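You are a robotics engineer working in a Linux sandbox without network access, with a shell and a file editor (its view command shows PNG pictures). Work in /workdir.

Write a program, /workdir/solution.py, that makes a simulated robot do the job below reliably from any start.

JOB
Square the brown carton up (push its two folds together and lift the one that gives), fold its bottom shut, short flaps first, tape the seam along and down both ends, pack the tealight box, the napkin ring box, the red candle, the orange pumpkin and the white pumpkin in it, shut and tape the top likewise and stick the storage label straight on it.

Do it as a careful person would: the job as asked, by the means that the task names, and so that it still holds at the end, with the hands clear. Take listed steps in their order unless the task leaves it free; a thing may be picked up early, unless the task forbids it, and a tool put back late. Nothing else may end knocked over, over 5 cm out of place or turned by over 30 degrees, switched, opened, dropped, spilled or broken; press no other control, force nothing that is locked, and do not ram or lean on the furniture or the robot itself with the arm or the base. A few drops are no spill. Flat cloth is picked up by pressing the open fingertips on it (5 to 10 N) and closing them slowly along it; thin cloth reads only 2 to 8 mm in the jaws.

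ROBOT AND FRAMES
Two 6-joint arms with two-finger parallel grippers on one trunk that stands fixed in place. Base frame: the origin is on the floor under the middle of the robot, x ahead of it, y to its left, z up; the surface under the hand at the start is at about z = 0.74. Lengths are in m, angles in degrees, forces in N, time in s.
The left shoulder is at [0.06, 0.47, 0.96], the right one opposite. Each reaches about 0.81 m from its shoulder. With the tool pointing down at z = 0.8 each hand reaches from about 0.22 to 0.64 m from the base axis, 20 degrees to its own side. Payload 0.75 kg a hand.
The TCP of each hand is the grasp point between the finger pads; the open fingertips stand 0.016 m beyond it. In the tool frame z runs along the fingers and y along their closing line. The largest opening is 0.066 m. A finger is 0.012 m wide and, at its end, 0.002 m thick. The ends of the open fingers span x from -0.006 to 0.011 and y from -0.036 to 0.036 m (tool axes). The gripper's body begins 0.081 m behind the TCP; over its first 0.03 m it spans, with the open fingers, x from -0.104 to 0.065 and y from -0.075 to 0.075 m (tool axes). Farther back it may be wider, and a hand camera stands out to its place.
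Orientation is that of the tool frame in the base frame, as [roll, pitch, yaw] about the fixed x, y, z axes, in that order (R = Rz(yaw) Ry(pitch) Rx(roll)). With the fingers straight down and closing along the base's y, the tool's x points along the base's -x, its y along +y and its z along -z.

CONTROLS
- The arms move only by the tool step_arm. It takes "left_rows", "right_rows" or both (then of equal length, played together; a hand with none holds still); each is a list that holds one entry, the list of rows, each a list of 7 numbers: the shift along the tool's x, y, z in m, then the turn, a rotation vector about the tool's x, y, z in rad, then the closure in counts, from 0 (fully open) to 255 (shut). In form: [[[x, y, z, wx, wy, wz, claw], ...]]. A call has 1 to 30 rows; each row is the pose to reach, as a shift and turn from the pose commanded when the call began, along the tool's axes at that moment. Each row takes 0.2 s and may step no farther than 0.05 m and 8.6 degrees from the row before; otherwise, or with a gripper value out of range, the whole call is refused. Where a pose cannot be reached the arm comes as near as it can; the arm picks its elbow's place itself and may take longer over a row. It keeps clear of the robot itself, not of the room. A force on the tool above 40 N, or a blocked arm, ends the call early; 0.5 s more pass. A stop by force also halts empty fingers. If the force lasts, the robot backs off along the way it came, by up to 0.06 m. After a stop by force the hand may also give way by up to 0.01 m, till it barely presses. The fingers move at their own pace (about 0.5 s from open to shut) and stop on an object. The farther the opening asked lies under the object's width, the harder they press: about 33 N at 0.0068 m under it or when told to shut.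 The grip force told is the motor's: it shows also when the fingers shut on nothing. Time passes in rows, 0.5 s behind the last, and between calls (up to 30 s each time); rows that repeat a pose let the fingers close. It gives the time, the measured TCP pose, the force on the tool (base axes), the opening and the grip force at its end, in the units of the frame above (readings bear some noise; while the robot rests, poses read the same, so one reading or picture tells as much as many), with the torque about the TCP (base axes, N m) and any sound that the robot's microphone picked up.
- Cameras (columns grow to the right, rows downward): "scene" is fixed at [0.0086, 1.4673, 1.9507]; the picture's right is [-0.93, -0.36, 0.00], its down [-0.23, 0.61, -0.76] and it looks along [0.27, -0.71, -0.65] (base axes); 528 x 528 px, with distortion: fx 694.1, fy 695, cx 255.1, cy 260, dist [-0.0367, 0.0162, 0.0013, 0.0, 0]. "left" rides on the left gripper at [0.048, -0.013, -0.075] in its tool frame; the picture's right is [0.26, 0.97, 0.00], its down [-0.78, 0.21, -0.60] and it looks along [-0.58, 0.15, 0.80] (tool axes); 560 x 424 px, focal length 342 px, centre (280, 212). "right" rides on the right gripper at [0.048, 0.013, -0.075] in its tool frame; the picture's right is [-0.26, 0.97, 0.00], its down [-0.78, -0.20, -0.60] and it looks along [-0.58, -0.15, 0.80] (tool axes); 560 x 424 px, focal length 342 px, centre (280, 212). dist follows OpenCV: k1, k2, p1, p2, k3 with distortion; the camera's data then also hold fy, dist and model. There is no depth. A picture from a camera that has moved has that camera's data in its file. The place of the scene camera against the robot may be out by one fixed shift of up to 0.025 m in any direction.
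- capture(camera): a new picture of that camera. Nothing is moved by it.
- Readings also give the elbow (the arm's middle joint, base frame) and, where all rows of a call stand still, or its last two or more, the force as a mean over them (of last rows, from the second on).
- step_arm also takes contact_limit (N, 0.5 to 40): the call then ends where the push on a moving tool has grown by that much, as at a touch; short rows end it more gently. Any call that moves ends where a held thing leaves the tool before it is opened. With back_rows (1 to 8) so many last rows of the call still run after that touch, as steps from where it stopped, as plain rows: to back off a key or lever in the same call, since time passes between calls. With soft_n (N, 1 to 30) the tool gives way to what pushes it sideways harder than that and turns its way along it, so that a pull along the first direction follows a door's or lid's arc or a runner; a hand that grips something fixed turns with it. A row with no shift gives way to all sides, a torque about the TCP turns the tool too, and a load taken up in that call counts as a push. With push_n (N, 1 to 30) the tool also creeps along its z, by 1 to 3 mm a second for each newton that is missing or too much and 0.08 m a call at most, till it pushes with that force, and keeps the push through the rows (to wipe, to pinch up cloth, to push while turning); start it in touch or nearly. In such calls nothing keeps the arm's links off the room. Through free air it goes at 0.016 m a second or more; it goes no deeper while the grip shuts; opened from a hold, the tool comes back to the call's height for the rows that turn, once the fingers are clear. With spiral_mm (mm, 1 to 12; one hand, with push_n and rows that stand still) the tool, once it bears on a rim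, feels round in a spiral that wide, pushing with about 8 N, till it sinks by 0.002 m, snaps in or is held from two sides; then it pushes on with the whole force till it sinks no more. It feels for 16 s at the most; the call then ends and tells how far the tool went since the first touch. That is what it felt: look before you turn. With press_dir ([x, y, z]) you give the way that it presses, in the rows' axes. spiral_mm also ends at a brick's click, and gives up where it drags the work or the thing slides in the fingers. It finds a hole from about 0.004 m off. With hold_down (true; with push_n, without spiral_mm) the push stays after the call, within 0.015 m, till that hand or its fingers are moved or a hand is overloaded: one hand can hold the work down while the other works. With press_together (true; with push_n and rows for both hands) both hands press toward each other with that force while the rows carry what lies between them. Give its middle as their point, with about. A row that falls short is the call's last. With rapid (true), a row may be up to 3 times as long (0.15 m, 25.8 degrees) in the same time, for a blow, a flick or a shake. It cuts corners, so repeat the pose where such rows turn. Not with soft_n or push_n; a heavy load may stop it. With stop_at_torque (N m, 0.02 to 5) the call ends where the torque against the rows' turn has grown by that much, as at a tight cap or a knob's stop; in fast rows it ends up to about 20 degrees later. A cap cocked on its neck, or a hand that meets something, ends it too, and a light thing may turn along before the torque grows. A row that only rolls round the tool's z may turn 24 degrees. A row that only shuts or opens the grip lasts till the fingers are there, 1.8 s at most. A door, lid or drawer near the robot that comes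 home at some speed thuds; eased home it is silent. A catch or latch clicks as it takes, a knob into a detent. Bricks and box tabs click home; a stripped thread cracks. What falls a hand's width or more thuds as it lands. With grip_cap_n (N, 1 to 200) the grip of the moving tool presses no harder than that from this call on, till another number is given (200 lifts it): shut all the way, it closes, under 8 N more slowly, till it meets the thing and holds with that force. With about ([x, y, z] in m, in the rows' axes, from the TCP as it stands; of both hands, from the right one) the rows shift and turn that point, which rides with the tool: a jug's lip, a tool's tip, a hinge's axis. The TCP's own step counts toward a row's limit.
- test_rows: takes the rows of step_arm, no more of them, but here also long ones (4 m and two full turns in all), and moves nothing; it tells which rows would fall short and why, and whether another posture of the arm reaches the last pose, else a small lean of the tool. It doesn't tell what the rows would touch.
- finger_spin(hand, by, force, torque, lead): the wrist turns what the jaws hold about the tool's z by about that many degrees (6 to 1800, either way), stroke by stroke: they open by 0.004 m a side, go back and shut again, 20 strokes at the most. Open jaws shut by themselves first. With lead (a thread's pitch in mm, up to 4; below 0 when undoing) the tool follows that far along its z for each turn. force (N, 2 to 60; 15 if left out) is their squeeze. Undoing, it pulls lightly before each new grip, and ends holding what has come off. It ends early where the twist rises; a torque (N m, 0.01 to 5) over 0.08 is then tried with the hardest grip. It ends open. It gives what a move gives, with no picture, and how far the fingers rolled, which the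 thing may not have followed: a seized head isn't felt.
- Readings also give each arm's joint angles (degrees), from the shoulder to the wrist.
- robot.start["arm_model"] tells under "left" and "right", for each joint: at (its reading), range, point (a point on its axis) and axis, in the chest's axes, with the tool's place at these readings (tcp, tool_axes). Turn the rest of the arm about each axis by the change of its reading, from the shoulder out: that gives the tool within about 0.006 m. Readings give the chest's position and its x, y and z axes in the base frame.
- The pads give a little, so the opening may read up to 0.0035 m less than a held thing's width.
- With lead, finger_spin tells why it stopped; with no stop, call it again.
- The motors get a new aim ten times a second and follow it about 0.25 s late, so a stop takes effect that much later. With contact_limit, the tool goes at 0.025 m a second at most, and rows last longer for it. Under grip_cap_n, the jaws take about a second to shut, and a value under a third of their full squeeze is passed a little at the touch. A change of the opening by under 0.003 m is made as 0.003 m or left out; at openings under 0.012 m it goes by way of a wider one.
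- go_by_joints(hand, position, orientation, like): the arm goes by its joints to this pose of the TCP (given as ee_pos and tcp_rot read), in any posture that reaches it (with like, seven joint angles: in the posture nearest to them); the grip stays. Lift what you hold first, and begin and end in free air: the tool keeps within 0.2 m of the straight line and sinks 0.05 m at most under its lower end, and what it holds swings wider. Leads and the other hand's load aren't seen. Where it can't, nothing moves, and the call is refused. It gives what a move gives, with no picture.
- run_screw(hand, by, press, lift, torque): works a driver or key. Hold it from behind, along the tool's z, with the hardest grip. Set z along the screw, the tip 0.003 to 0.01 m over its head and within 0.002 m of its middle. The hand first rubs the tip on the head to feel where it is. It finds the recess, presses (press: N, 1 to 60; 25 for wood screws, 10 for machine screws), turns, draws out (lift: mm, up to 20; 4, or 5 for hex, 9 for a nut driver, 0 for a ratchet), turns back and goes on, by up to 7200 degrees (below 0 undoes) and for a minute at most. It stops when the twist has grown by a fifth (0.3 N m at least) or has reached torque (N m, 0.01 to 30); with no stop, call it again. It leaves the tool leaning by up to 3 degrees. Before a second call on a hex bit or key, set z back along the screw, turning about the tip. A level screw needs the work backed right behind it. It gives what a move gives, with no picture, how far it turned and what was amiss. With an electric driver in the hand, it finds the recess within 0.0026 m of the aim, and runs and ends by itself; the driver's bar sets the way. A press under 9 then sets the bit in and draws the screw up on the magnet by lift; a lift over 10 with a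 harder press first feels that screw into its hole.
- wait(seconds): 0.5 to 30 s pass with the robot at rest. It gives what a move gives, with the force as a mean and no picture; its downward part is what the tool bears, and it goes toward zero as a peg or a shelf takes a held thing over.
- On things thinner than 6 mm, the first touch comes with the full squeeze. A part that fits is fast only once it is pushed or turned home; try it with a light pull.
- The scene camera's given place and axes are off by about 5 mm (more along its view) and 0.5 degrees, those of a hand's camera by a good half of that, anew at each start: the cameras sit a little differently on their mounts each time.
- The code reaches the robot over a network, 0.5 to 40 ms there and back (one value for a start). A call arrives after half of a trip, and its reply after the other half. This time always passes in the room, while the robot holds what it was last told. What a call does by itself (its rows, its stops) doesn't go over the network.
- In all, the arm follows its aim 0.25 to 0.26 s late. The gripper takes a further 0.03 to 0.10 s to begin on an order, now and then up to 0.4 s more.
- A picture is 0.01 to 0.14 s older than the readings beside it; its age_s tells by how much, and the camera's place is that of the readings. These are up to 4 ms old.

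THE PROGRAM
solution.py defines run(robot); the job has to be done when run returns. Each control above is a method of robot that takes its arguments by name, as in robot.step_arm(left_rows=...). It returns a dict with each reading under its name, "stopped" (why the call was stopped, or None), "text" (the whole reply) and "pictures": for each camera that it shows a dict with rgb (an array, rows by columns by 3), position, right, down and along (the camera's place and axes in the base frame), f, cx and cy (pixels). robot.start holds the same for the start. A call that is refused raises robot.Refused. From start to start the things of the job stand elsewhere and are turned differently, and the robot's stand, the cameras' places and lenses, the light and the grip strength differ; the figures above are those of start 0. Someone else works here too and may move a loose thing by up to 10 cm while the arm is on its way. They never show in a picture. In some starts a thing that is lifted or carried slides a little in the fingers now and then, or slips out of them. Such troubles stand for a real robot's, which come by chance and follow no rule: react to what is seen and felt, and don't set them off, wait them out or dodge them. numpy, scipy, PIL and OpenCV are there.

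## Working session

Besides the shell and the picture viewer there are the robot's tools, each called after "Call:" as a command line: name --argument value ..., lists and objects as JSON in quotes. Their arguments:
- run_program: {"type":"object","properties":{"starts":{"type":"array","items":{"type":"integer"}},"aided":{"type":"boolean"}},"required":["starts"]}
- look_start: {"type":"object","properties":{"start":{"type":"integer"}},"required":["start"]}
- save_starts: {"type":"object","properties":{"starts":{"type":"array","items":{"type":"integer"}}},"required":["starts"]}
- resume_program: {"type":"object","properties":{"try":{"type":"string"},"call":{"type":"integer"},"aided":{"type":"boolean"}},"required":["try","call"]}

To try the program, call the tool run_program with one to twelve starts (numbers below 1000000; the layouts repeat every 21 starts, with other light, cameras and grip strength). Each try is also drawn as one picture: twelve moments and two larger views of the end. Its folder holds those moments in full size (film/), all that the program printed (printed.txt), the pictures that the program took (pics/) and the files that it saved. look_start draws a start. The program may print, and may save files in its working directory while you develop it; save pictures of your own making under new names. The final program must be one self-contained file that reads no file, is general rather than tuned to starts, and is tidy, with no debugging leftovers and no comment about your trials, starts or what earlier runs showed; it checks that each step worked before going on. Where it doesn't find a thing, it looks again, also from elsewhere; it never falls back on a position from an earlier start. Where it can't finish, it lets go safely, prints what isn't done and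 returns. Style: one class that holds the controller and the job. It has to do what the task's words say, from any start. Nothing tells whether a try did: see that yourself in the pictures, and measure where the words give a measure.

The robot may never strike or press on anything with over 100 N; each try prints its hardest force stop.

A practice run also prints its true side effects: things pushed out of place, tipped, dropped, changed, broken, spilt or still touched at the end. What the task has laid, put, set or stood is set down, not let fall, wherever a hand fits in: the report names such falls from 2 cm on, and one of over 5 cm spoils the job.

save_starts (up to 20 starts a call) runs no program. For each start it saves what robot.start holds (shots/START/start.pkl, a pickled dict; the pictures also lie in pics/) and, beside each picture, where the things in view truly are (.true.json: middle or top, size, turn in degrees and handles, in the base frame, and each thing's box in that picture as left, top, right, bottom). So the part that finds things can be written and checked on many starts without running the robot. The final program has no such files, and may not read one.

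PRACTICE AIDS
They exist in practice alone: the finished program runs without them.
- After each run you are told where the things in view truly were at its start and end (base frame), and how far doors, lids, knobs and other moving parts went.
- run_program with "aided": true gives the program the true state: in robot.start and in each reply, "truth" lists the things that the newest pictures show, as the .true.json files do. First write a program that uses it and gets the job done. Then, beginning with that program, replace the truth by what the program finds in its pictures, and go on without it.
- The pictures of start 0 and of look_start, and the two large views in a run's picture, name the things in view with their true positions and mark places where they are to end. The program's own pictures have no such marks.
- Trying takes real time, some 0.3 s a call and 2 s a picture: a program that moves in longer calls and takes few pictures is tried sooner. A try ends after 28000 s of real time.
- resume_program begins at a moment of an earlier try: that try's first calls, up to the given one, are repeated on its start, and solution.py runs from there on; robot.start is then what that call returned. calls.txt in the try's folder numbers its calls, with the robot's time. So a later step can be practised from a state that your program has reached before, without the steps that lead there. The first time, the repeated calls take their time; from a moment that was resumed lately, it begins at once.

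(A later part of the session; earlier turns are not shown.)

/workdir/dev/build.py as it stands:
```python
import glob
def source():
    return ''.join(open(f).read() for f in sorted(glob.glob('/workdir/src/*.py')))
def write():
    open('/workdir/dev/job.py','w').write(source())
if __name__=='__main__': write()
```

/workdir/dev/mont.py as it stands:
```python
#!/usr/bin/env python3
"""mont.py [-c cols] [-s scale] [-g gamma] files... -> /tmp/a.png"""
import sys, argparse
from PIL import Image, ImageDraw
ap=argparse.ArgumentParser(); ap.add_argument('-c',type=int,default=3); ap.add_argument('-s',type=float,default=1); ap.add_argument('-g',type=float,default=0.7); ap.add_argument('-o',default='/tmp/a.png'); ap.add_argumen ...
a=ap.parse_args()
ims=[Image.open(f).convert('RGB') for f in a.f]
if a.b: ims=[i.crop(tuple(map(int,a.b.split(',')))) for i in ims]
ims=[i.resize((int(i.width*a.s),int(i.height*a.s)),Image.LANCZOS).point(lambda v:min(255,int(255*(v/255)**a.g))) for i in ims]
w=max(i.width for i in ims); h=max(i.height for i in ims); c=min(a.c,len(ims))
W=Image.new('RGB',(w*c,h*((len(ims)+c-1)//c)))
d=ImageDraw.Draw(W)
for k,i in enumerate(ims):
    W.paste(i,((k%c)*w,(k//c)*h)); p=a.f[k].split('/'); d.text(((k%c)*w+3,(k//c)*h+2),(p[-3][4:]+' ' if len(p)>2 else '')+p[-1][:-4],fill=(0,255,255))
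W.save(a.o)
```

Call:
run_program --starts '[0,2,4,7,8,9,13,16,18,20]' --aided true

```text
start 0: the program ran to its end; ended at 46 s after 39 calls; force stops 0; side effects: none; picture: runs/038_start0/film.png
truly, at the start (base frame, m): brown carton middle [0.428, 0.234, 0.742], turned -93.0 degrees; tealight box middle [0.667, 0.209, 0.758], turned 122.0 degrees; brown carton inside top [0.378, 0.236, 0.828], turned -93.0 degrees; napkin ring box middle [0.525, 0.462, 0.76], turned 131.0 degrees; red candle middle [0.642, 0.418, 0.761], turned 70.0 degrees; orange pumpkin middle [0.35, 0.408, 0.762], turned -89.0 degrees; white pumpkin middle [0.342, 0.518, 0.762], turned -148.0 degrees; storage label middle [0.709, -0.255, 0.815], turned -104.0 degrees; brown carton back bottom flap middle [0.321, 0.069, 0.752], turned to 0.0 degrees (shut 90.0, open 0.0); brown carton back wall middle [0.42, 0.064, 0.752], turned to 178.0 degrees (shut 90.0, open 0.0); brown carton front bottom flap middle [0.329, 0.239, 0.742], turned to 0.0 degrees (shut 90.0, open 0.0); brown carton back top flap middle [0.519, 0.06, 0.752], turned to 0.0 degrees (shut 90.0, open 0.0); brown carton left bottom flap middle [0.335, 0.273, 0.749], turned to 0.0 degrees (shut 90.0, open 0.0); brown carton left wall middle [0.429, 0.269, 0.749], turned to 2.0 degrees (shut 90.0, open 0.0); brown carton front top flap middle [0.526, 0.229, 0.742], turned to 0.0 degrees (shut 90.0, open 0.0); brown carton left top flap middle [0.524, 0.265, 0.749], turned to 0.0 degrees (shut 90.0, open 0.0)
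truly, at the end (base frame, m): brown carton middle [0.428, 0.234, 0.742], turned -93.0 degrees; tealight box middle [0.667, 0.209, 0.758], turned 122.0 degrees; brown carton inside top [0.378, 0.236, 0.828], turned -93.0 degrees; napkin ring box middle [0.525, 0.462, 0.76], turned 131.0 degrees; red candle middle [0.642, 0.418, 0.761], turned 70.0 degrees; orange pumpkin middle [0.35, 0.408, 0.762], turned -89.0 degrees; white pumpkin middle [0.342, 0.518, 0.762], turned -148.0 degrees; storage label middle [0.709, -0.255, 0.815], turned -104.0 degrees; red tape gun middle [0.484, -0.243, 0.769], turned 11.0 degrees; brown carton left bottom flap middle [0.335, 0.273, 0.749], turned to 0.0 degrees (shut 90.0, open 0.0); label feeder middle [0.734, -0.262, 0.777], turned -104.0 degrees; brown carton front bottom flap middle [0.329, 0.239, 0.742], turned to 0.0 degrees (shut 90.0, open 0.0); brown carton left wall middle [0.429, 0.269, 0.749], turned to 2.0 degrees (shut 90.0, open 0.0); brown carton right top flap middle [0.513, 0.025, 0.745], turned to -0.0 degrees (shut 90.0, open 0.0); brown carton right wall middle [0.418, 0.029, 0.745], turned to 2.0 degrees (shut 90.0, open 0.0); brown carton back bottom flap middle [0.321, 0.069, 0.752], turned to 0.0 degrees (shut 90.0, open 0.0)
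truly, parts that move: brown carton back bottom flap turns from 90 (shut) to 0 (open) degrees: 0 at the start, 0 to 0 on the way, 0 at the end; brown carton back wall turns from 90 (shut) to 0 (open) degrees: 178 at the start, 178 to 178 on the way, 178 at the end; brown carton front bottom flap turns from 90 (shut) to 0 (open) degrees: 0 at the start, 0 to 0 on the way, 0 at the end; brown carton back top flap turns from 90 (shut) to 0 (open) degrees: 0 at the start, 0 to 0 on the way, 0 at the end; brown carton left bottom flap turns from 90 (shut) to 0 (open) degrees: 0 at the start, 0 to 0 on the way, 0 at the end; brown carton left wall turns from 90 (shut) to 0 (open) degrees: 2 at the start, 2 to 2 on the way, 2 at the end; brown carton front top flap turns from 90 (shut) to 0 (open) degrees: 0 at the start, 0 to 0 on the way, 0 at the end; brown carton left top flap turns from 90 (shut) to 0 (open) degrees: 0 at the start, 0 to 0 on the way, 0 at the end
[38 36s] calibration 438 0.208
[38 36s] flat carton 290.4788 [0.4352 0.235 ] -2.5
[39 46s] MARK cal

start 2: the program ran to its end; ended at 47 s after 39 calls; force stops 0; side effects: none; picture: runs/038_start2/film.png
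truly, at the start (base frame, m): brown carton middle [0.5, -0.015, 0.742], turned -90.0 degrees; tealight box middle [0.458, 0.287, 0.758], turned 24.0 degrees; brown carton inside top [0.45, -0.015, 0.828], turned -90.0 degrees; napkin ring box middle [0.707, 0.177, 0.76], turned -99.0 degrees; red candle middle [0.455, 0.159, 0.761], turned -153.0 degrees; orange pumpkin middle [0.454, 0.38, 0.762], turned 103.0 degrees; white pumpkin middle [0.367, 0.191, 0.762], turned 41.0 degrees; storage label middle [0.725, -0.44, 0.815], turned -90.0 degrees; brown carton front bottom flap middle [0.401, -0.015, 0.742], turned to 0.0 degrees (shut 90.0, open 0.0); brown carton left bottom flap middle [0.405, 0.02, 0.749], turned to 0.0 degrees (shut 90.0, open 0.0); brown carton back bottom flap middle [0.401, -0.185, 0.752], turned to 0.0 degrees (shut 90.0, open 0.0); brown carton left wall middle [0.5, 0.02, 0.749], turned to 2.0 degrees (shut 90.0, open 0.0); brown carton back wall middle [0.5, -0.185, 0.752], turned to 178.0 degrees (shut 90.0, open 0.0); brown carton left top flap middle [0.595, 0.02, 0.749], turned to 0.0 degrees (shut 90.0, open 0.0); brown carton front top flap middle [0.599, -0.015, 0.742], turned to 0.0 degrees (shut 90.0, open 0.0); brown carton back top flap middle [0.599, -0.185, 0.752], turned to 0.0 degrees (shut 90.0, open 0.0)
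truly, at the end (base frame, m): brown carton middle [0.5, -0.015, 0.742], turned -90.0 degrees; tealight box middle [0.458, 0.287, 0.758], turned 24.0 degrees; brown carton inside top [0.45, -0.015, 0.828], turned -90.0 degrees; napkin ring box middle [0.707, 0.177, 0.76], turned -99.0 degrees; red candle middle [0.455, 0.159, 0.761], turned -153.0 degrees; orange pumpkin middle [0.454, 0.38, 0.762], turned 103.0 degrees; white pumpkin middle [0.367, 0.191, 0.762], turned 41.0 degrees; storage label middle [0.725, -0.44, 0.815], turned -90.0 degrees; red tape gun middle [0.479, -0.456, 0.769], turned 10.0 degrees; brown carton back wall middle [0.5, -0.185, 0.752], turned to 178.0 degrees (shut 90.0, open 0.0); brown carton back bottom flap middle [0.401, -0.185, 0.752], turned to 0.0 degrees (shut 90.0, open 0.0); brown carton right top flap middle [0.595, -0.22, 0.745], turned to -0.0 degrees (shut 90.0, open 0.0); brown carton back top flap middle [0.599, -0.185, 0.752], turned to 0.0 degrees (shut 90.0, open 0.0); label feeder middle [0.751, -0.44, 0.777], turned -90.0 degrees; brown carton front bottom flap middle [0.401, -0.015, 0.742], turned to 0.0 degrees (shut 90.0, open 0.0); brown carton front top flap middle [0.599, -0.015, 0.742], turned to 0.0 degrees (shut 90.0, open 0.0)
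truly, parts that move: brown carton front bottom flap turns from 90 (shut) to 0 (open) degrees: 0 at the start, 0 to 0 on the way, 0 at the end; brown carton left bottom flap turns from 90 (shut) to 0 (open) degrees: 0 at the start, 0 to 0 on the way, 0 at the end; brown carton back bottom flap turns from 90 (shut) to 0 (open) degrees: 0 at the start, 0 to 0 on the way, 0 at the end; brown carton left wall turns from 90 (shut) to 0 (open) degrees: 2 at the start, 2 to 2 on the way, 2 at the end; brown carton back wall turns from 90 (shut) to 0 (open) degrees: 178 at the start, 178 to 178 on the way, 178 at the end; brown carton left top flap turns from 90 (shut) to 0 (open) degrees: 0 at the start, 0 to 0 on the way, 0 at the end; brown carton front top flap turns from 90 (shut) to 0 (open) degrees: 0 at the start, 0 to 0 on the way, 0 at the end; brown carton back top flap turns from 90 (shut) to 0 (open) degrees: 0 at the start, 0 to 0 on the way, 0 at the end
[38 36s] calibration 654 0.1866
[38 36s] flat carton 294.2054 [ 0.5051 -0.008 ] 1.0
[39 47s] MARK cal

start 4: the program crashed; ended at 35 s after 38 calls; force stops 0; side effects: none; picture: runs/038_start4/film.png
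truly, at the start (base frame, m): brown carton middle [0.326, 0.064, 0.742], turned -86.0 degrees; tealight box middle [0.476, 0.435, 0.758], turned 132.0 degrees; brown carton inside top [0.277, 0.06, 0.828], turned -86.0 degrees; napkin ring box middle [0.307, 0.352, 0.76], turned 16.0 degrees; red candle middle [0.655, 0.123, 0.761], turned 97.0 degrees; orange pumpkin middle [0.438, 0.31, 0.762], turned 76.0 degrees; white pumpkin middle [0.571, 0.2, 0.762], turned 41.0 degrees; storage label middle [0.646, -0.39, 0.815], turned -91.0 degrees; brown carton back wall middle [0.34, -0.105, 0.752], turned to 178.0 degrees (shut 90.0, open 0.0); brown carton back top flap middle [0.438, -0.097, 0.752], turned to 0.0 degrees (shut 90.0, open 0.0); brown carton back bottom flap middle [0.241, -0.113, 0.752], turned to 0.0 degrees (shut 90.0, open 0.0); brown carton left wall middle [0.324, 0.099, 0.749], turned to 2.0 degrees (shut 90.0, open 0.0); brown carton front top flap middle [0.425, 0.072, 0.742], turned to 0.0 degrees (shut 90.0, open 0.0); brown carton front bottom flap middle [0.228, 0.057, 0.742], turned to 0.0 degrees (shut 90.0, open 0.0); brown carton left top flap middle [0.418, 0.107, 0.749], turned to 0.0 degrees (shut 90.0, open 0.0); brown carton left bottom flap middle [0.229, 0.092, 0.749], turned to 0.0 degrees (shut 90.0, open 0.0)
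truly, at the end (base frame, m): brown carton middle [0.326, 0.064, 0.742], turned -86.0 degrees; tealight box middle [0.476, 0.435, 0.758], turned 132.0 degrees; brown carton inside top [0.277, 0.06, 0.828], turned -86.0 degrees; napkin ring box middle [0.307, 0.352, 0.76], turned 16.0 degrees; red candle middle [0.655, 0.123, 0.761], turned 97.0 degrees; orange pumpkin middle [0.438, 0.31, 0.762], turned 76.0 degrees; white pumpkin middle [0.571, 0.2, 0.762], turned 41.0 degrees; storage label middle [0.646, -0.39, 0.815], turned -91.0 degrees; red tape gun middle [0.406, -0.345, 0.769], turned 12.0 degrees; brown carton right top flap middle [0.437, -0.133, 0.745], turned to -0.0 degrees (shut 90.0, open 0.0); brown carton back top flap middle [0.438, -0.097, 0.752], turned to 0.0 degrees (shut 90.0, open 0.0); label feeder middle [0.672, -0.39, 0.777], turned -91.0 degrees; brown carton right wall middle [0.342, -0.14, 0.745], turned to 2.0 degrees (shut 90.0, open 0.0); brown carton back wall middle [0.34, -0.105, 0.752], turned to 178.0 degrees (shut 90.0, open 0.0); brown carton back bottom flap middle [0.241, -0.113, 0.752], turned to 0.0 degrees (shut 90.0, open 0.0); brown carton left bottom flap middle [0.229, 0.092, 0.749], turned to 0.0 degrees (shut 90.0, open 0.0)
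truly, parts that move: brown carton back wall turns from 90 (shut) to 0 (open) degrees: 178 at the start, 178 to 178 on the way, 178 at the end; brown carton back top flap turns from 90 (shut) to 0 (open) degrees: 0 at the start, 0 to 0 on the way, 0 at the end; brown carton back bottom flap turns from 90 (shut) to 0 (open) degrees: 0 at the start, 0 to 0 on the way, 0 at the end; brown carton left wall turns from 90 (shut) to 0 (open) degrees: 2 at the start, 2 to 2 on the way, 2 at the end; brown carton front top flap turns from 90 (shut) to 0 (open) degrees: 0 at the start, 0 to 0 on the way, 0 at the end; brown carton front bottom flap turns from 90 (shut) to 0 (open) degrees: 0 at the start, 0 to 0 on the way, 0 at the end; brown carton left top flap turns from 90 (shut) to 0 (open) degrees: 0 at the start, 0 to 0 on the way, 0 at the end; brown carton left bottom flap turns from 90 (shut) to 0 (open) degrees: 0 at the start, 0 to 0 on the way, 0 at the end
Traceback (most recent call last):
  File "solution.py", line 5, in run
    J.views=J.survey(); J.flat=J.find_flat_carton(J.views)
            ~~~~~~~~^^
  File "/workdir/dev/job.py", line 559, in survey
    raise Unfinished("the arms could not be calibrated")
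job.Unfinished: the arms could not be calibrated

start 7: the program ran to its end; ended at 47 s after 39 calls; force stops 0; side effects: none; picture: runs/038_start7/film.png
truly, at the start (base frame, m): brown carton middle [0.5, -0.038, 0.742], turned -82.0 degrees; tealight box middle [0.554, 0.301, 0.758], turned -136.0 degrees; brown carton inside top [0.451, -0.045, 0.828], turned -82.0 degrees; napkin ring box middle [0.495, 0.424, 0.76], turned 149.0 degrees; red candle middle [0.499, 0.146, 0.761], turned 87.0 degrees; orange pumpkin middle [0.358, 0.21, 0.762], turned -171.0 degrees; white pumpkin middle [0.374, 0.292, 0.762], turned -177.0 degrees; storage label middle [0.689, -0.444, 0.815], turned -126.0 degrees; brown carton front bottom flap middle [0.402, -0.053, 0.742], turned to 0.0 degrees (shut 90.0, open 0.0); brown carton left bottom flap middle [0.401, -0.017, 0.749], turned to 0.0 degrees (shut 90.0, open 0.0); brown carton left wall middle [0.495, -0.003, 0.749], turned to 2.0 degrees (shut 90.0, open 0.0); brown carton back bottom flap middle [0.427, -0.221, 0.752], turned to 0.0 degrees (shut 90.0, open 0.0); brown carton left top flap middle [0.589, 0.01, 0.749], turned to 0.0 degrees (shut 90.0, open 0.0); brown carton back wall middle [0.525, -0.206, 0.752], turned to 178.0 degrees (shut 90.0, open 0.0); brown carton front top flap middle [0.598, -0.024, 0.742], turned to 0.0 degrees (shut 90.0, open 0.0)
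truly, at the end (base frame, m): brown carton middle [0.5, -0.038, 0.742], turned -82.0 degrees; tealight box middle [0.554, 0.301, 0.758], turned -136.0 degrees; brown carton inside top [0.451, -0.045, 0.828], turned -82.0 degrees; napkin ring box middle [0.495, 0.424, 0.76], turned 149.0 degrees; red candle middle [0.499, 0.146, 0.761], turned 87.0 degrees; orange pumpkin middle [0.358, 0.21, 0.762], turned -171.0 degrees; white pumpkin middle [0.374, 0.292, 0.762], turned -177.0 degrees; storage label middle [0.689, -0.444, 0.815], turned -126.0 degrees; brown carton back bottom flap middle [0.427, -0.221, 0.752], turned to 0.0 degrees (shut 90.0, open 0.0); brown carton back wall middle [0.525, -0.206, 0.752], turned to 178.0 degrees (shut 90.0, open 0.0); red tape gun middle [0.434, -0.452, 0.769], turned 5.0 degrees; brown carton back top flap middle [0.623, -0.192, 0.752], turned to 0.0 degrees (shut 90.0, open 0.0); brown carton front bottom flap middle [0.402, -0.053, 0.742], turned to 0.0 degrees (shut 90.0, open 0.0); label feeder middle [0.71, -0.459, 0.777], turned -126.0 degrees; brown carton left bottom flap middle [0.401, -0.017, 0.749], turned to 0.0 degrees (shut 90.0, open 0.0); brown carton left wall middle [0.495, -0.003, 0.749], turned to 2.0 degrees (shut 90.0, open 0.0)
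truly, parts that move: brown carton front bottom flap turns from 90 (shut) to 0 (open) degrees: 0 at the start, 0 to 0 on the way, 0 at the end; brown carton left bottom flap turns from 90 (shut) to 0 (open) degrees: 0 at the start, 0 to 0 on the way, 0 at the end; brown carton left wall turns from 90 (shut) to 0 (open) degrees: 2 at the start, 2 to 2 on the way, 2 at the end; brown carton back bottom flap turns from 90 (shut) to 0 (open) degrees: 0 at the start, 0 to 0 on the way, 0 at the end; brown carton left top flap turns from 90 (shut) to 0 (open) degrees: 0 at the start, 0 to 0 on the way, 0 at the end; brown carton back wall turns from 90 (shut) to 0 (open) degrees: 178 at the start, 178 to 178 on the way, 178 at the end; brown carton front top flap turns from 90 (shut) to 0 (open) degrees: 0 at the start, 0 to 0 on the way, 0 at the end; brown carton back top flap turns from 90 (shut) to 0 (open) degrees: 0 at the start, 0 to 0 on the way, 0 at the end
[38 35s] calibration 357 0.1795
[38 35s] flat carton 288.8705 [ 0.498  -0.0425] 8.0
[39 47s] MARK cal

start 8: the program crashed; ended at 35 s after 38 calls; force stops 0; side effects: none; picture: runs/038_start8/film.png
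truly, at the start (base frame, m): brown carton middle [0.499, -0.054, 0.742], turned -92.0 degrees; tealight box middle [0.321, 0.159, 0.758], turned -178.0 degrees; brown carton inside top [0.449, -0.052, 0.828], turned -92.0 degrees; napkin ring box middle [0.411, 0.26, 0.76], turned -88.0 degrees; red candle middle [0.46, 0.365, 0.761], turned -110.0 degrees; orange pumpkin middle [0.515, 0.259, 0.762], turned 2.0 degrees; white pumpkin middle [0.437, 0.158, 0.762], turned -142.0 degrees; storage label middle [0.682, -0.48, 0.815], turned -76.0 degrees; brown carton front bottom flap middle [0.4, -0.05, 0.742], turned to 0.0 degrees (shut 90.0, open 0.0); brown carton left bottom flap middle [0.405, -0.015, 0.749], turned to 0.0 degrees (shut 90.0, open 0.0); brown carton back bottom flap middle [0.394, -0.22, 0.752], turned to 0.0 degrees (shut 90.0, open 0.0); brown carton right bottom flap middle [0.397, -0.255, 0.745], turned to -0.0 degrees (shut 90.0, open 0.0); brown carton left wall middle [0.5, -0.019, 0.749], turned to 2.0 degrees (shut 90.0, open 0.0); brown carton back wall middle [0.493, -0.224, 0.752], turned to 178.0 degrees (shut 90.0, open 0.0); brown carton left top flap middle [0.595, -0.022, 0.749], turned to 0.0 degrees (shut 90.0, open 0.0); brown carton front top flap middle [0.597, -0.057, 0.742], turned to 0.0 degrees (shut 90.0, open 0.0)
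truly, at the end (base frame, m): brown carton middle [0.499, -0.054, 0.742], turned -92.0 degrees; tealight box middle [0.321, 0.159, 0.758], turned -178.0 degrees; brown carton inside top [0.449, -0.052, 0.828], turned -92.0 degrees; napkin ring box middle [0.411, 0.26, 0.76], turned -88.0 degrees; red candle middle [0.46, 0.365, 0.761], turned -110.0 degrees; orange pumpkin middle [0.515, 0.259, 0.762], turned 2.0 degrees; white pumpkin middle [0.437, 0.158, 0.762], turned -142.0 degrees; storage label middle [0.682, -0.48, 0.815], turned -76.0 degrees; red tape gun middle [0.413, -0.422, 0.769], turned 22.0 degrees; brown carton back wall middle [0.493, -0.224, 0.752], turned to 178.0 degrees (shut 90.0, open 0.0); brown carton right top flap middle [0.586, -0.262, 0.745], turned to -0.0 degrees (shut 90.0, open 0.0); brown carton back top flap middle [0.591, -0.227, 0.752], turned to 0.0 degrees (shut 90.0, open 0.0); brown carton right bottom flap middle [0.397, -0.255, 0.745], turned to -0.0 degrees (shut 90.0, open 0.0); brown carton back bottom flap middle [0.394, -0.22, 0.752], turned to 0.0 degrees (shut 90.0, open 0.0); label feeder middle [0.707, -0.474, 0.777], turned -76.0 degrees; brown carton front top flap middle [0.597, -0.057, 0.742], turned to 0.0 degrees (shut 90.0, open 0.0)
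truly, parts that move: brown carton front bottom flap turns from 90 (shut) to 0 (open) degrees: 0 at the start, 0 to 0 on the way, 0 at the end; brown carton left bottom flap turns from 90 (shut) to 0 (open) degrees: 0 at the start, 0 to 0 on the way, 0 at the end; brown carton back bottom flap turns from 90 (shut) to 0 (open) degrees: 0 at the start, 0 to 0 on the way, 0 at the end; brown carton right bottom flap turns from 90 (shut) to 0 (open) degrees: -0 at the start, -0 to -0 on the way, -0 at the end; brown carton left wall turns from 90 (shut) to 0 (open) degrees: 2 at the start, 2 to 2 on the way, 2 at the end; brown carton back wall turns from 90 (shut) to 0 (open) degrees: 178 at the start, 178 to 178 on the way, 178 at the end; brown carton left top flap turns from 90 (shut) to 0 (open) degrees: 0 at the start, 0 to 0 on the way, 0 at the end; brown carton front top flap turns from 90 (shut) to 0 (open) degrees: 0 at the start, 0 to 0 on the way, 0 at the end
Traceback (most recent call last):
  File "solution.py", line 5, in run
    J.views=J.survey(); J.flat=J.find_flat_carton(J.views)
            ~~~~~~~~^^
  File "/workdir/dev/job.py", line 559, in survey
    raise Unfinished("the arms could not be calibrated")
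job.Unfinished: the arms could not be calibrated

start 9: the program ran to its end; ended at 46 s after 39 calls; force stops 0; side effects: none; picture: runs/038_start9/film.png
truly, at the start (base frame, m): brown carton middle [0.483, 0.013, 0.742], turned -107.0 degrees; tealight box middle [0.65, 0.206, 0.758], turned -112.0 degrees; brown carton inside top [0.436, 0.028, 0.828], turned -107.0 degrees; napkin ring box middle [0.55, 0.242, 0.76], turned 53.0 degrees; red candle middle [0.406, 0.246, 0.761], turned -6.0 degrees; orange pumpkin middle [0.355, 0.376, 0.762], turned -130.0 degrees; white pumpkin middle [0.32, 0.218, 0.762], turned 137.0 degrees; storage label middle [0.669, -0.451, 0.815], turned -117.0 degrees; brown carton back bottom flap middle [0.338, -0.12, 0.752], turned to 0.0 degrees (shut 90.0, open 0.0); brown carton back wall middle [0.433, -0.149, 0.752], turned to 178.0 degrees (shut 90.0, open 0.0); brown carton front bottom flap middle [0.389, 0.042, 0.742], turned to 0.0 degrees (shut 90.0, open 0.0); brown carton left bottom flap middle [0.403, 0.075, 0.749], turned to 0.0 degrees (shut 90.0, open 0.0); brown carton back top flap middle [0.527, -0.178, 0.752], turned to 0.0 degrees (shut 90.0, open 0.0); brown carton left wall middle [0.493, 0.047, 0.749], turned to 2.0 degrees (shut 90.0, open 0.0); brown carton front top flap middle [0.577, -0.016, 0.742], turned to 0.0 degrees (shut 90.0, open 0.0); brown carton left top flap middle [0.584, 0.019, 0.749], turned to 0.0 degrees (shut 90.0, open 0.0)
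truly, at the end (base frame, m): brown carton middle [0.483, 0.013, 0.742], turned -107.0 degrees; tealight box middle [0.65, 0.206, 0.758], turned -112.0 degrees; brown carton inside top [0.436, 0.028, 0.828], turned -107.0 degrees; napkin ring box middle [0.55, 0.242, 0.76], turned 53.0 degrees; red candle middle [0.406, 0.246, 0.761], turned -6.0 degrees; orange pumpkin middle [0.355, 0.376, 0.762], turned -130.0 degrees; white pumpkin middle [0.32, 0.218, 0.762], turned 137.0 degrees; storage label middle [0.669, -0.451, 0.815], turned -117.0 degrees; red tape gun middle [0.424, -0.416, 0.769], turned 10.0 degrees; brown carton back top flap middle [0.527, -0.178, 0.752], turned to 0.0 degrees (shut 90.0, open 0.0); brown carton right wall middle [0.422, -0.183, 0.745], turned to 2.0 degrees (shut 90.0, open 0.0); brown carton back wall middle [0.433, -0.149, 0.752], turned to 178.0 degrees (shut 90.0, open 0.0); brown carton back bottom flap middle [0.338, -0.12, 0.752], turned to 0.0 degrees (shut 90.0, open 0.0); label feeder middle [0.692, -0.463, 0.777], turned -117.0 degrees; brown carton front top flap middle [0.577, -0.016, 0.742], turned to 0.0 degrees (shut 90.0, open 0.0); brown carton left top flap middle [0.584, 0.019, 0.749], turned to 0.0 degrees (shut 90.0, open 0.0)
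truly, parts that move: brown carton back bottom flap turns from 90 (shut) to 0 (open) degrees: 0 at the start, 0 to 0 on the way, 0 at the end; brown carton back wall turns from 90 (shut) to 0 (open) degrees: 178 at the start, 178 to 178 on the way, 178 at the end; brown carton front bottom flap turns from 90 (shut) to 0 (open) degrees: 0 at the start, 0 to 0 on the way, 0 at the end; brown carton left bottom flap turns from 90 (shut) to 0 (open) degrees: 0 at the start, 0 to 0 on the way, 0 at the end; brown carton back top flap turns from 90 (shut) to 0 (open) degrees: 0 at the start, 0 to 0 on the way, 0 at the end; brown carton left wall turns from 90 (shut) to 0 (open) degrees: 2 at the start, 2 to 2 on the way, 2 at the end; brown carton front top flap turns from 90 (shut) to 0 (open) degrees: 0 at the start, 0 to 0 on the way, 0 at the end; brown carton left top flap turns from 90 (shut) to 0 (open) degrees: 0 at the start, 0 to 0 on the way, 0 at the end
[38 35s] calibration 678 0.1866
[38 35s] flat carton 291.6909 [0.4836 0.0148] -17.0
[39 46s] MARK cal

start 13: the program ran to its end; ended at 46 s after 39 calls; force stops 0; side effects: none; picture: runs/038_start13/film.png
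truly, at the start (base frame, m): brown carton middle [0.391, 0.14, 0.742], turned -94.0 degrees; tealight box middle [0.391, 0.502, 0.758], turned -53.0 degrees; brown carton inside top [0.342, 0.143, 0.828], turned -94.0 degrees; napkin ring box middle [0.628, 0.128, 0.76], turned 115.0 degrees; red candle middle [0.603, 0.229, 0.761], turned -4.0 degrees; orange pumpkin middle [0.509, 0.358, 0.762], turned 2.0 degrees; white pumpkin middle [0.293, 0.501, 0.762], turned -118.0 degrees; storage label middle [0.649, -0.373, 0.815], turned -125.0 degrees; brown carton back wall middle [0.379, -0.03, 0.752], turned to 178.0 degrees (shut 90.0, open 0.0); brown carton back bottom flap middle [0.281, -0.023, 0.752], turned to 0.0 degrees (shut 90.0, open 0.0); brown carton back top flap middle [0.478, -0.037, 0.752], turned to 0.0 degrees (shut 90.0, open 0.0); brown carton front bottom flap middle [0.293, 0.147, 0.742], turned to 0.0 degrees (shut 90.0, open 0.0); brown carton left wall middle [0.394, 0.175, 0.749], turned to 2.0 degrees (shut 90.0, open 0.0); brown carton left bottom flap middle [0.299, 0.181, 0.749], turned to 0.0 degrees (shut 90.0, open 0.0); brown carton front top flap middle [0.49, 0.133, 0.742], turned to 0.0 degrees (shut 90.0, open 0.0); brown carton left top flap middle [0.488, 0.168, 0.749], turned to 0.0 degrees (shut 90.0, open 0.0)
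truly, at the end (base frame, m): brown carton middle [0.391, 0.14, 0.742], turned -94.0 degrees; tealight box middle [0.391, 0.502, 0.758], turned -53.0 degrees; brown carton inside top [0.342, 0.143, 0.828], turned -94.0 degrees; napkin ring box middle [0.628, 0.128, 0.76], turned 115.0 degrees; red candle middle [0.603, 0.229, 0.761], turned -4.0 degrees; orange pumpkin middle [0.509, 0.358, 0.762], turned 2.0 degrees; white pumpkin middle [0.293, 0.501, 0.762], turned -118.0 degrees; storage label middle [0.649, -0.373, 0.815], turned -125.0 degrees; red tape gun middle [0.398, -0.345, 0.769], turned 27.0 degrees; label feeder middle [0.67, -0.388, 0.777], turned -125.0 degrees; brown carton right top flap middle [0.471, -0.072, 0.745], turned to -0.0 degrees (shut 90.0, open 0.0); brown carton left bottom flap middle [0.299, 0.181, 0.749], turned to 0.0 degrees (shut 90.0, open 0.0); brown carton back top flap middle [0.478, -0.037, 0.752], turned to 0.0 degrees (shut 90.0, open 0.0); brown carton right wall middle [0.377, -0.065, 0.745], turned to 2.0 degrees (shut 90.0, open 0.0); brown carton front bottom flap middle [0.293, 0.147, 0.742], turned to 0.0 degrees (shut 90.0, open 0.0); brown carton left wall middle [0.394, 0.175, 0.749], turned to 2.0 degrees (shut 90.0, open 0.0)
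truly, parts that move: brown carton back wall turns from 90 (shut) to 0 (open) degrees: 178 at the start, 178 to 178 on the way, 178 at the end; brown carton back bottom flap turns from 90 (shut) to 0 (open) degrees: 0 at the start, 0 to 0 on the way, 0 at the end; brown carton back top flap turns from 90 (shut) to 0 (open) degrees: 0 at the start, 0 to 0 on the way, 0 at the end; brown carton front bottom flap turns from 90 (shut) to 0 (open) degrees: 0 at the start, 0 to 0 on the way, 0 at the end; brown carton left wall turns from 90 (shut) to 0 (open) degrees: 2 at the start, 2 to 2 on the way, 2 at the end; brown carton left bottom flap turns from 90 (shut) to 0 (open) degrees: 0 at the start, 0 to 0 on the way, 0 at the end; brown carton front top flap turns from 90 (shut) to 0 (open) degrees: 0 at the start, 0 to 0 on the way, 0 at the end; brown carton left top flap turns from 90 (shut) to 0 (open) degrees: 0 at the start, 0 to 0 on the way, 0 at the end
[38 36s] calibration 367 0.2295
[38 36s] flat carton 286.1667 [ 0.3721 -0.0951] -3.5
[39 46s] MARK cal

start 16: the program ran to its end; ended at 47 s after 39 calls; force stops 0; side effects: none; picture: runs/038_start16/film.png
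truly, at the start (base frame, m): tealight box middle [0.561, -0.016, 0.758], turned -138.0 degrees; brown carton inside top [0.285, 0.22, 0.828], turned -90.0 degrees; napkin ring box middle [0.564, 0.511, 0.76], turned 162.0 degrees; red candle middle [0.63, 0.305, 0.761], turned 127.0 degrees; orange pumpkin middle [0.373, 0.469, 0.762], turned -108.0 degrees; white pumpkin middle [0.544, 0.411, 0.762], turned 179.0 degrees; storage label middle [0.665, -0.176, 0.815], turned -82.0 degrees; brown carton left wall middle [0.334, 0.255, 0.749], turned to 2.0 degrees (shut 90.0, open 0.0); brown carton left top flap middle [0.429, 0.255, 0.749], turned to 0.0 degrees (shut 90.0, open 0.0); brown carton left bottom flap middle [0.239, 0.255, 0.749], turned to 0.0 degrees (shut 90.0, open 0.0); brown carton back wall middle [0.335, 0.05, 0.752], turned to 178.0 degrees (shut 90.0, open 0.0); brown carton back bottom flap middle [0.236, 0.05, 0.752], turned to 0.0 degrees (shut 90.0, open 0.0); brown carton right bottom flap middle [0.24, 0.014, 0.745], turned to -0.0 degrees (shut 90.0, open 0.0); brown carton front top flap middle [0.433, 0.22, 0.742], turned to 0.0 degrees (shut 90.0, open 0.0); brown carton front bottom flap middle [0.236, 0.219, 0.742], turned to 0.0 degrees (shut 90.0, open 0.0); brown carton back top flap middle [0.434, 0.051, 0.752], turned to 0.0 degrees (shut 90.0, open 0.0)
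truly, at the end (base frame, m): tealight box middle [0.561, -0.016, 0.758], turned -138.0 degrees; brown carton inside top [0.285, 0.22, 0.828], turned -90.0 degrees; napkin ring box middle [0.564, 0.511, 0.76], turned 162.0 degrees; red candle middle [0.63, 0.305, 0.761], turned 127.0 degrees; orange pumpkin middle [0.373, 0.469, 0.762], turned -108.0 degrees; white pumpkin middle [0.544, 0.411, 0.762], turned 179.0 degrees; storage label middle [0.665, -0.176, 0.815], turned -82.0 degrees; red tape gun middle [0.407, -0.166, 0.769], turned 2.0 degrees; brown carton left bottom flap middle [0.239, 0.255, 0.749], turned to 0.0 degrees (shut 90.0, open 0.0); label feeder middle [0.69, -0.172, 0.777], turned -82.0 degrees; brown carton left wall middle [0.334, 0.255, 0.749], turned to 2.0 degrees (shut 90.0, open 0.0); brown carton front bottom flap middle [0.236, 0.219, 0.742], turned to 0.0 degrees (shut 90.0, open 0.0); brown carton left top flap middle [0.429, 0.255, 0.749], turned to 0.0 degrees (shut 90.0, open 0.0); brown carton front top flap middle [0.433, 0.22, 0.742], turned to 0.0 degrees (shut 90.0, open 0.0); brown carton right top flap middle [0.43, 0.015, 0.745], turned to -0.0 degrees (shut 90.0, open 0.0); brown carton back bottom flap middle [0.236, 0.05, 0.752], turned to 0.0 degrees (shut 90.0, open 0.0)
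truly, parts that move: brown carton left wall turns from 90 (shut) to 0 (open) degrees: 2 at the start, 2 to 2 on the way, 2 at the end; brown carton left top flap turns from 90 (shut) to 0 (open) degrees: 0 at the start, 0 to 0 on the way, 0 at the end; brown carton left bottom flap turns from 90 (shut) to 0 (open) degrees: 0 at the start, 0 to 0 on the way, 0 at the end; brown carton back wall turns from 90 (shut) to 0 (open) degrees: 178 at the start, 178 to 178 on the way, 178 at the end; brown carton back bottom flap turns from 90 (shut) to 0 (open) degrees: 0 at the start, 0 to 0 on the way, 0 at the end; brown carton right bottom flap turns from 90 (shut) to 0 (open) degrees: -0 at the start, -0 to -0 on the way, -0 at the end; brown carton front top flap turns from 90 (shut) to 0 (open) degrees: 0 at the start, 0 to 0 on the way, 0 at the end; brown carton front bottom flap turns from 90 (shut) to 0 (open) degrees: 0 at the start, 0 to 0 on the way, 0 at the end
[38 36s] calibration 422 0.1767
[38 36s] flat carton 291.6111 [0.3344 0.215 ] -0.5
[39 47s] MARK cal

start 18: the program ran to its end; ended at 46 s after 39 calls; force stops 0; side effects: none; picture: runs/038_start18/film.png
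truly, at the start (base frame, m): brown carton middle [0.398, -0.046, 0.742], turned -104.0 degrees; tealight box middle [0.357, 0.177, 0.758], turned 37.0 degrees; brown carton inside top [0.35, -0.035, 0.828], turned -104.0 degrees; napkin ring box middle [0.453, 0.341, 0.76], turned -84.0 degrees; red candle middle [0.476, 0.24, 0.761], turned -172.0 degrees; orange pumpkin middle [0.558, 0.248, 0.762], turned -95.0 degrees; white pumpkin middle [0.376, 0.355, 0.762], turned -83.0 degrees; storage label middle [0.667, -0.372, 0.815], turned -96.0 degrees; brown carton back wall middle [0.358, -0.212, 0.752], turned to 178.0 degrees (shut 90.0, open 0.0); brown carton back bottom flap middle [0.262, -0.188, 0.752], turned to 0.0 degrees (shut 90.0, open 0.0); brown carton front bottom flap middle [0.302, -0.023, 0.742], turned to 0.0 degrees (shut 90.0, open 0.0); brown carton left wall middle [0.407, -0.012, 0.749], turned to 2.0 degrees (shut 90.0, open 0.0); brown carton left bottom flap middle [0.314, 0.01, 0.749], turned to 0.0 degrees (shut 90.0, open 0.0); brown carton right wall middle [0.35, -0.246, 0.745], turned to 2.0 degrees (shut 90.0, open 0.0); brown carton right bottom flap middle [0.258, -0.223, 0.745], turned to -0.0 degrees (shut 90.0, open 0.0); brown carton back top flap middle [0.454, -0.235, 0.752], turned to 0.0 degrees (shut 90.0, open 0.0)
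truly, at the end (base frame, m): brown carton middle [0.398, -0.046, 0.742], turned -104.0 degrees; tealight box middle [0.357, 0.177, 0.758], turned 37.0 degrees; brown carton inside top [0.35, -0.035, 0.828], turned -104.0 degrees; napkin ring box middle [0.453, 0.341, 0.76], turned -84.0 degrees; red candle middle [0.476, 0.24, 0.761], turned -172.0 degrees; orange pumpkin middle [0.558, 0.248, 0.762], turned -95.0 degrees; white pumpkin middle [0.376, 0.355, 0.762], turned -83.0 degrees; storage label middle [0.667, -0.372, 0.815], turned -96.0 degrees; brown carton back top flap middle [0.454, -0.235, 0.752], turned to 0.0 degrees (shut 90.0, open 0.0); brown carton right top flap middle [0.442, -0.268, 0.745], turned to -0.0 degrees (shut 90.0, open 0.0); brown carton back wall middle [0.358, -0.212, 0.752], turned to 178.0 degrees (shut 90.0, open 0.0); brown carton right wall middle [0.35, -0.246, 0.745], turned to 2.0 degrees (shut 90.0, open 0.0); red tape gun middle [0.449, -0.494, 0.769], turned -13.0 degrees; label feeder middle [0.693, -0.375, 0.777], turned -96.0 degrees; brown carton front top flap middle [0.494, -0.07, 0.742], turned to 0.0 degrees (shut 90.0, open 0.0); brown carton right bottom flap middle [0.258, -0.223, 0.745], turned to -0.0 degrees (shut 90.0, open 0.0)
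truly, parts that move: brown carton back wall turns from 90 (shut) to 0 (open) degrees: 178 at the start, 178 to 178 on the way, 178 at the end; brown carton back bottom flap turns from 90 (shut) to 0 (open) degrees: 0 at the start, 0 to 0 on the way, 0 at the end; brown carton front bottom flap turns from 90 (shut) to 0 (open) degrees: 0 at the start, 0 to 0 on the way, 0 at the end; brown carton left wall turns from 90 (shut) to 0 (open) degrees: 2 at the start, 2 to 2 on the way, 2 at the end; brown carton left bottom flap turns from 90 (shut) to 0 (open) degrees: 0 at the start, 0 to 0 on the way, 0 at the end; brown carton right wall turns from 90 (shut) to 0 (open) degrees: 2 at the start, 2 to 2 on the way, 2 at the end; brown carton right bottom flap turns from 90 (shut) to 0 (open) degrees: -0 at the start, -0 to -0 on the way, -0 at the end; brown carton back top flap turns from 90 (shut) to 0 (open) degrees: 0 at the start, 0 to 0 on the way, 0 at the end
[38 34s] calibration 513 0.219
[38 34s] flat carton 297.2937 [ 0.3997 -0.0474] -13.5
[39 46s] MARK cal

start 20: the program ran to its end; ended at 47 s after 39 calls; force stops 0; side effects: none; picture: runs/038_start20/film.png
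truly, at the start (base frame, m): brown carton middle [0.45, 0.135, 0.742], turned -90.0 degrees; tealight box middle [0.621, 0.337, 0.758], turned -147.0 degrees; brown carton inside top [0.4, 0.135, 0.828], turned -90.0 degrees; napkin ring box middle [0.518, 0.45, 0.76], turned 21.0 degrees; red candle middle [0.526, 0.321, 0.761], turned 33.0 degrees; orange pumpkin middle [0.339, 0.296, 0.762], turned 121.0 degrees; white pumpkin middle [0.316, 0.523, 0.762], turned -29.0 degrees; storage label middle [0.675, -0.29, 0.815], turned -90.0 degrees; brown carton back bottom flap middle [0.351, -0.035, 0.752], turned to 0.0 degrees (shut 90.0, open 0.0); brown carton right bottom flap middle [0.355, -0.07, 0.745], turned to -0.0 degrees (shut 90.0, open 0.0); brown carton back wall middle [0.45, -0.035, 0.752], turned to 178.0 degrees (shut 90.0, open 0.0); brown carton right wall middle [0.45, -0.07, 0.745], turned to 2.0 degrees (shut 90.0, open 0.0); brown carton front bottom flap middle [0.351, 0.135, 0.742], turned to 0.0 degrees (shut 90.0, open 0.0); brown carton left bottom flap middle [0.355, 0.17, 0.749], turned to 0.0 degrees (shut 90.0, open 0.0); brown carton back top flap middle [0.549, -0.035, 0.752], turned to 0.0 degrees (shut 90.0, open 0.0); brown carton left wall middle [0.45, 0.17, 0.749], turned to 2.0 degrees (shut 90.0, open 0.0)
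truly, at the end (base frame, m): brown carton middle [0.45, 0.135, 0.742], turned -90.0 degrees; tealight box middle [0.621, 0.337, 0.758], turned -147.0 degrees; brown carton inside top [0.4, 0.135, 0.828], turned -90.0 degrees; napkin ring box middle [0.518, 0.45, 0.76], turned 21.0 degrees; red candle middle [0.526, 0.321, 0.761], turned 33.0 degrees; orange pumpkin middle [0.339, 0.296, 0.762], turned 121.0 degrees; white pumpkin middle [0.316, 0.523, 0.762], turned -29.0 degrees; storage label middle [0.675, -0.29, 0.815], turned -90.0 degrees; red tape gun middle [0.429, -0.306, 0.769], turned 10.0 degrees; label feeder middle [0.701, -0.29, 0.777], turned -90.0 degrees; brown carton right wall middle [0.45, -0.07, 0.745], turned to 2.0 degrees (shut 90.0, open 0.0); brown carton right top flap middle [0.545, -0.07, 0.745], turned to -0.0 degrees (shut 90.0, open 0.0); brown carton back wall middle [0.45, -0.035, 0.752], turned to 178.0 degrees (shut 90.0, open 0.0); brown carton right bottom flap middle [0.355, -0.07, 0.745], turned to -0.0 degrees (shut 90.0, open 0.0); brown carton back top flap middle [0.549, -0.035, 0.752], turned to 0.0 degrees (shut 90.0, open 0.0); brown carton left bottom flap middle [0.355, 0.17, 0.749], turned to 0.0 degrees (shut 90.0, open 0.0)
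truly, parts that move: brown carton back bottom flap turns from 90 (shut) to 0 (open) degrees: 0 at the start, 0 to 0 on the way, 0 at the end; brown carton right bottom flap turns from 90 (shut) to 0 (open) degrees: -0 at the start, -0 to -0 on the way, -0 at the end; brown carton back wall turns from 90 (shut) to 0 (open) degrees: 178 at the start, 178 to 178 on the way, 178 at the end; brown carton right wall turns from 90 (shut) to 0 (open) degrees: 2 at the start, 2 to 2 on the way, 2 at the end; brown carton front bottom flap turns from 90 (shut) to 0 (open) degrees: 0 at the start, 0 to 0 on the way, 0 at the end; brown carton left bottom flap turns from 90 (shut) to 0 (open) degrees: 0 at the start, 0 to 0 on the way, 0 at the end; brown carton back top flap turns from 90 (shut) to 0 (open) degrees: 0 at the start, 0 to 0 on the way, 0 at the end; brown carton left wall turns from 90 (shut) to 0 (open) degrees: 2 at the start, 2 to 2 on the way, 2 at the end
[38 36s] calibration 467 0.2691
[38 36s] flat carton 283.0337 [0.4436 0.136 ] 0.5
[39 47s] MARK cal
```

```bash
cd /workdir
cat > dev/views.py <<'E'
import sys,glob; sys.path.insert(0,'/workdir/dev')
import build; build.write()
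from h import *
class Nob:
    Refused=Exception
    def __init__(s): s.start=pickle.load(open('/workdir/shots/5/start.pkl','rb'))
class Off(CartonPacker):
    def __init__(s): super().__init__(Nob())
    def say(s,*a): print(*a)
def load(run,n=18): return [pickle.load(open(f,'rb')) for f in sorted(glob.glob(f'/workdir/runs/{run}/v/*.pkl'))[:n]]
def truth(V):
    T={}
    for v in V: T.update(v.truth)
    return T
RUNS=['005_start5']+['038_start%d'%n for n in (0,2,4,7,8,9,13,16,18,20)]
def show(p): return (255*(np.clip(np.exp(p)-6,0,255)/255)**.7).astype(np.uint8)[...,::-1]
E
python3 dev/mont.py -c 3 -s 0.75 -g 0.8 runs/038_start{4,8,13}/v/00{13,14}_*.jpg; ls runs/038_start4/v | head -8
```

```text
0005_left.jpg
0005_left.pkl
0006_right.jpg
0006_right.pkl
0009_left.jpg
0009_left.pkl
0010_right.jpg
0010_right.pkl
```

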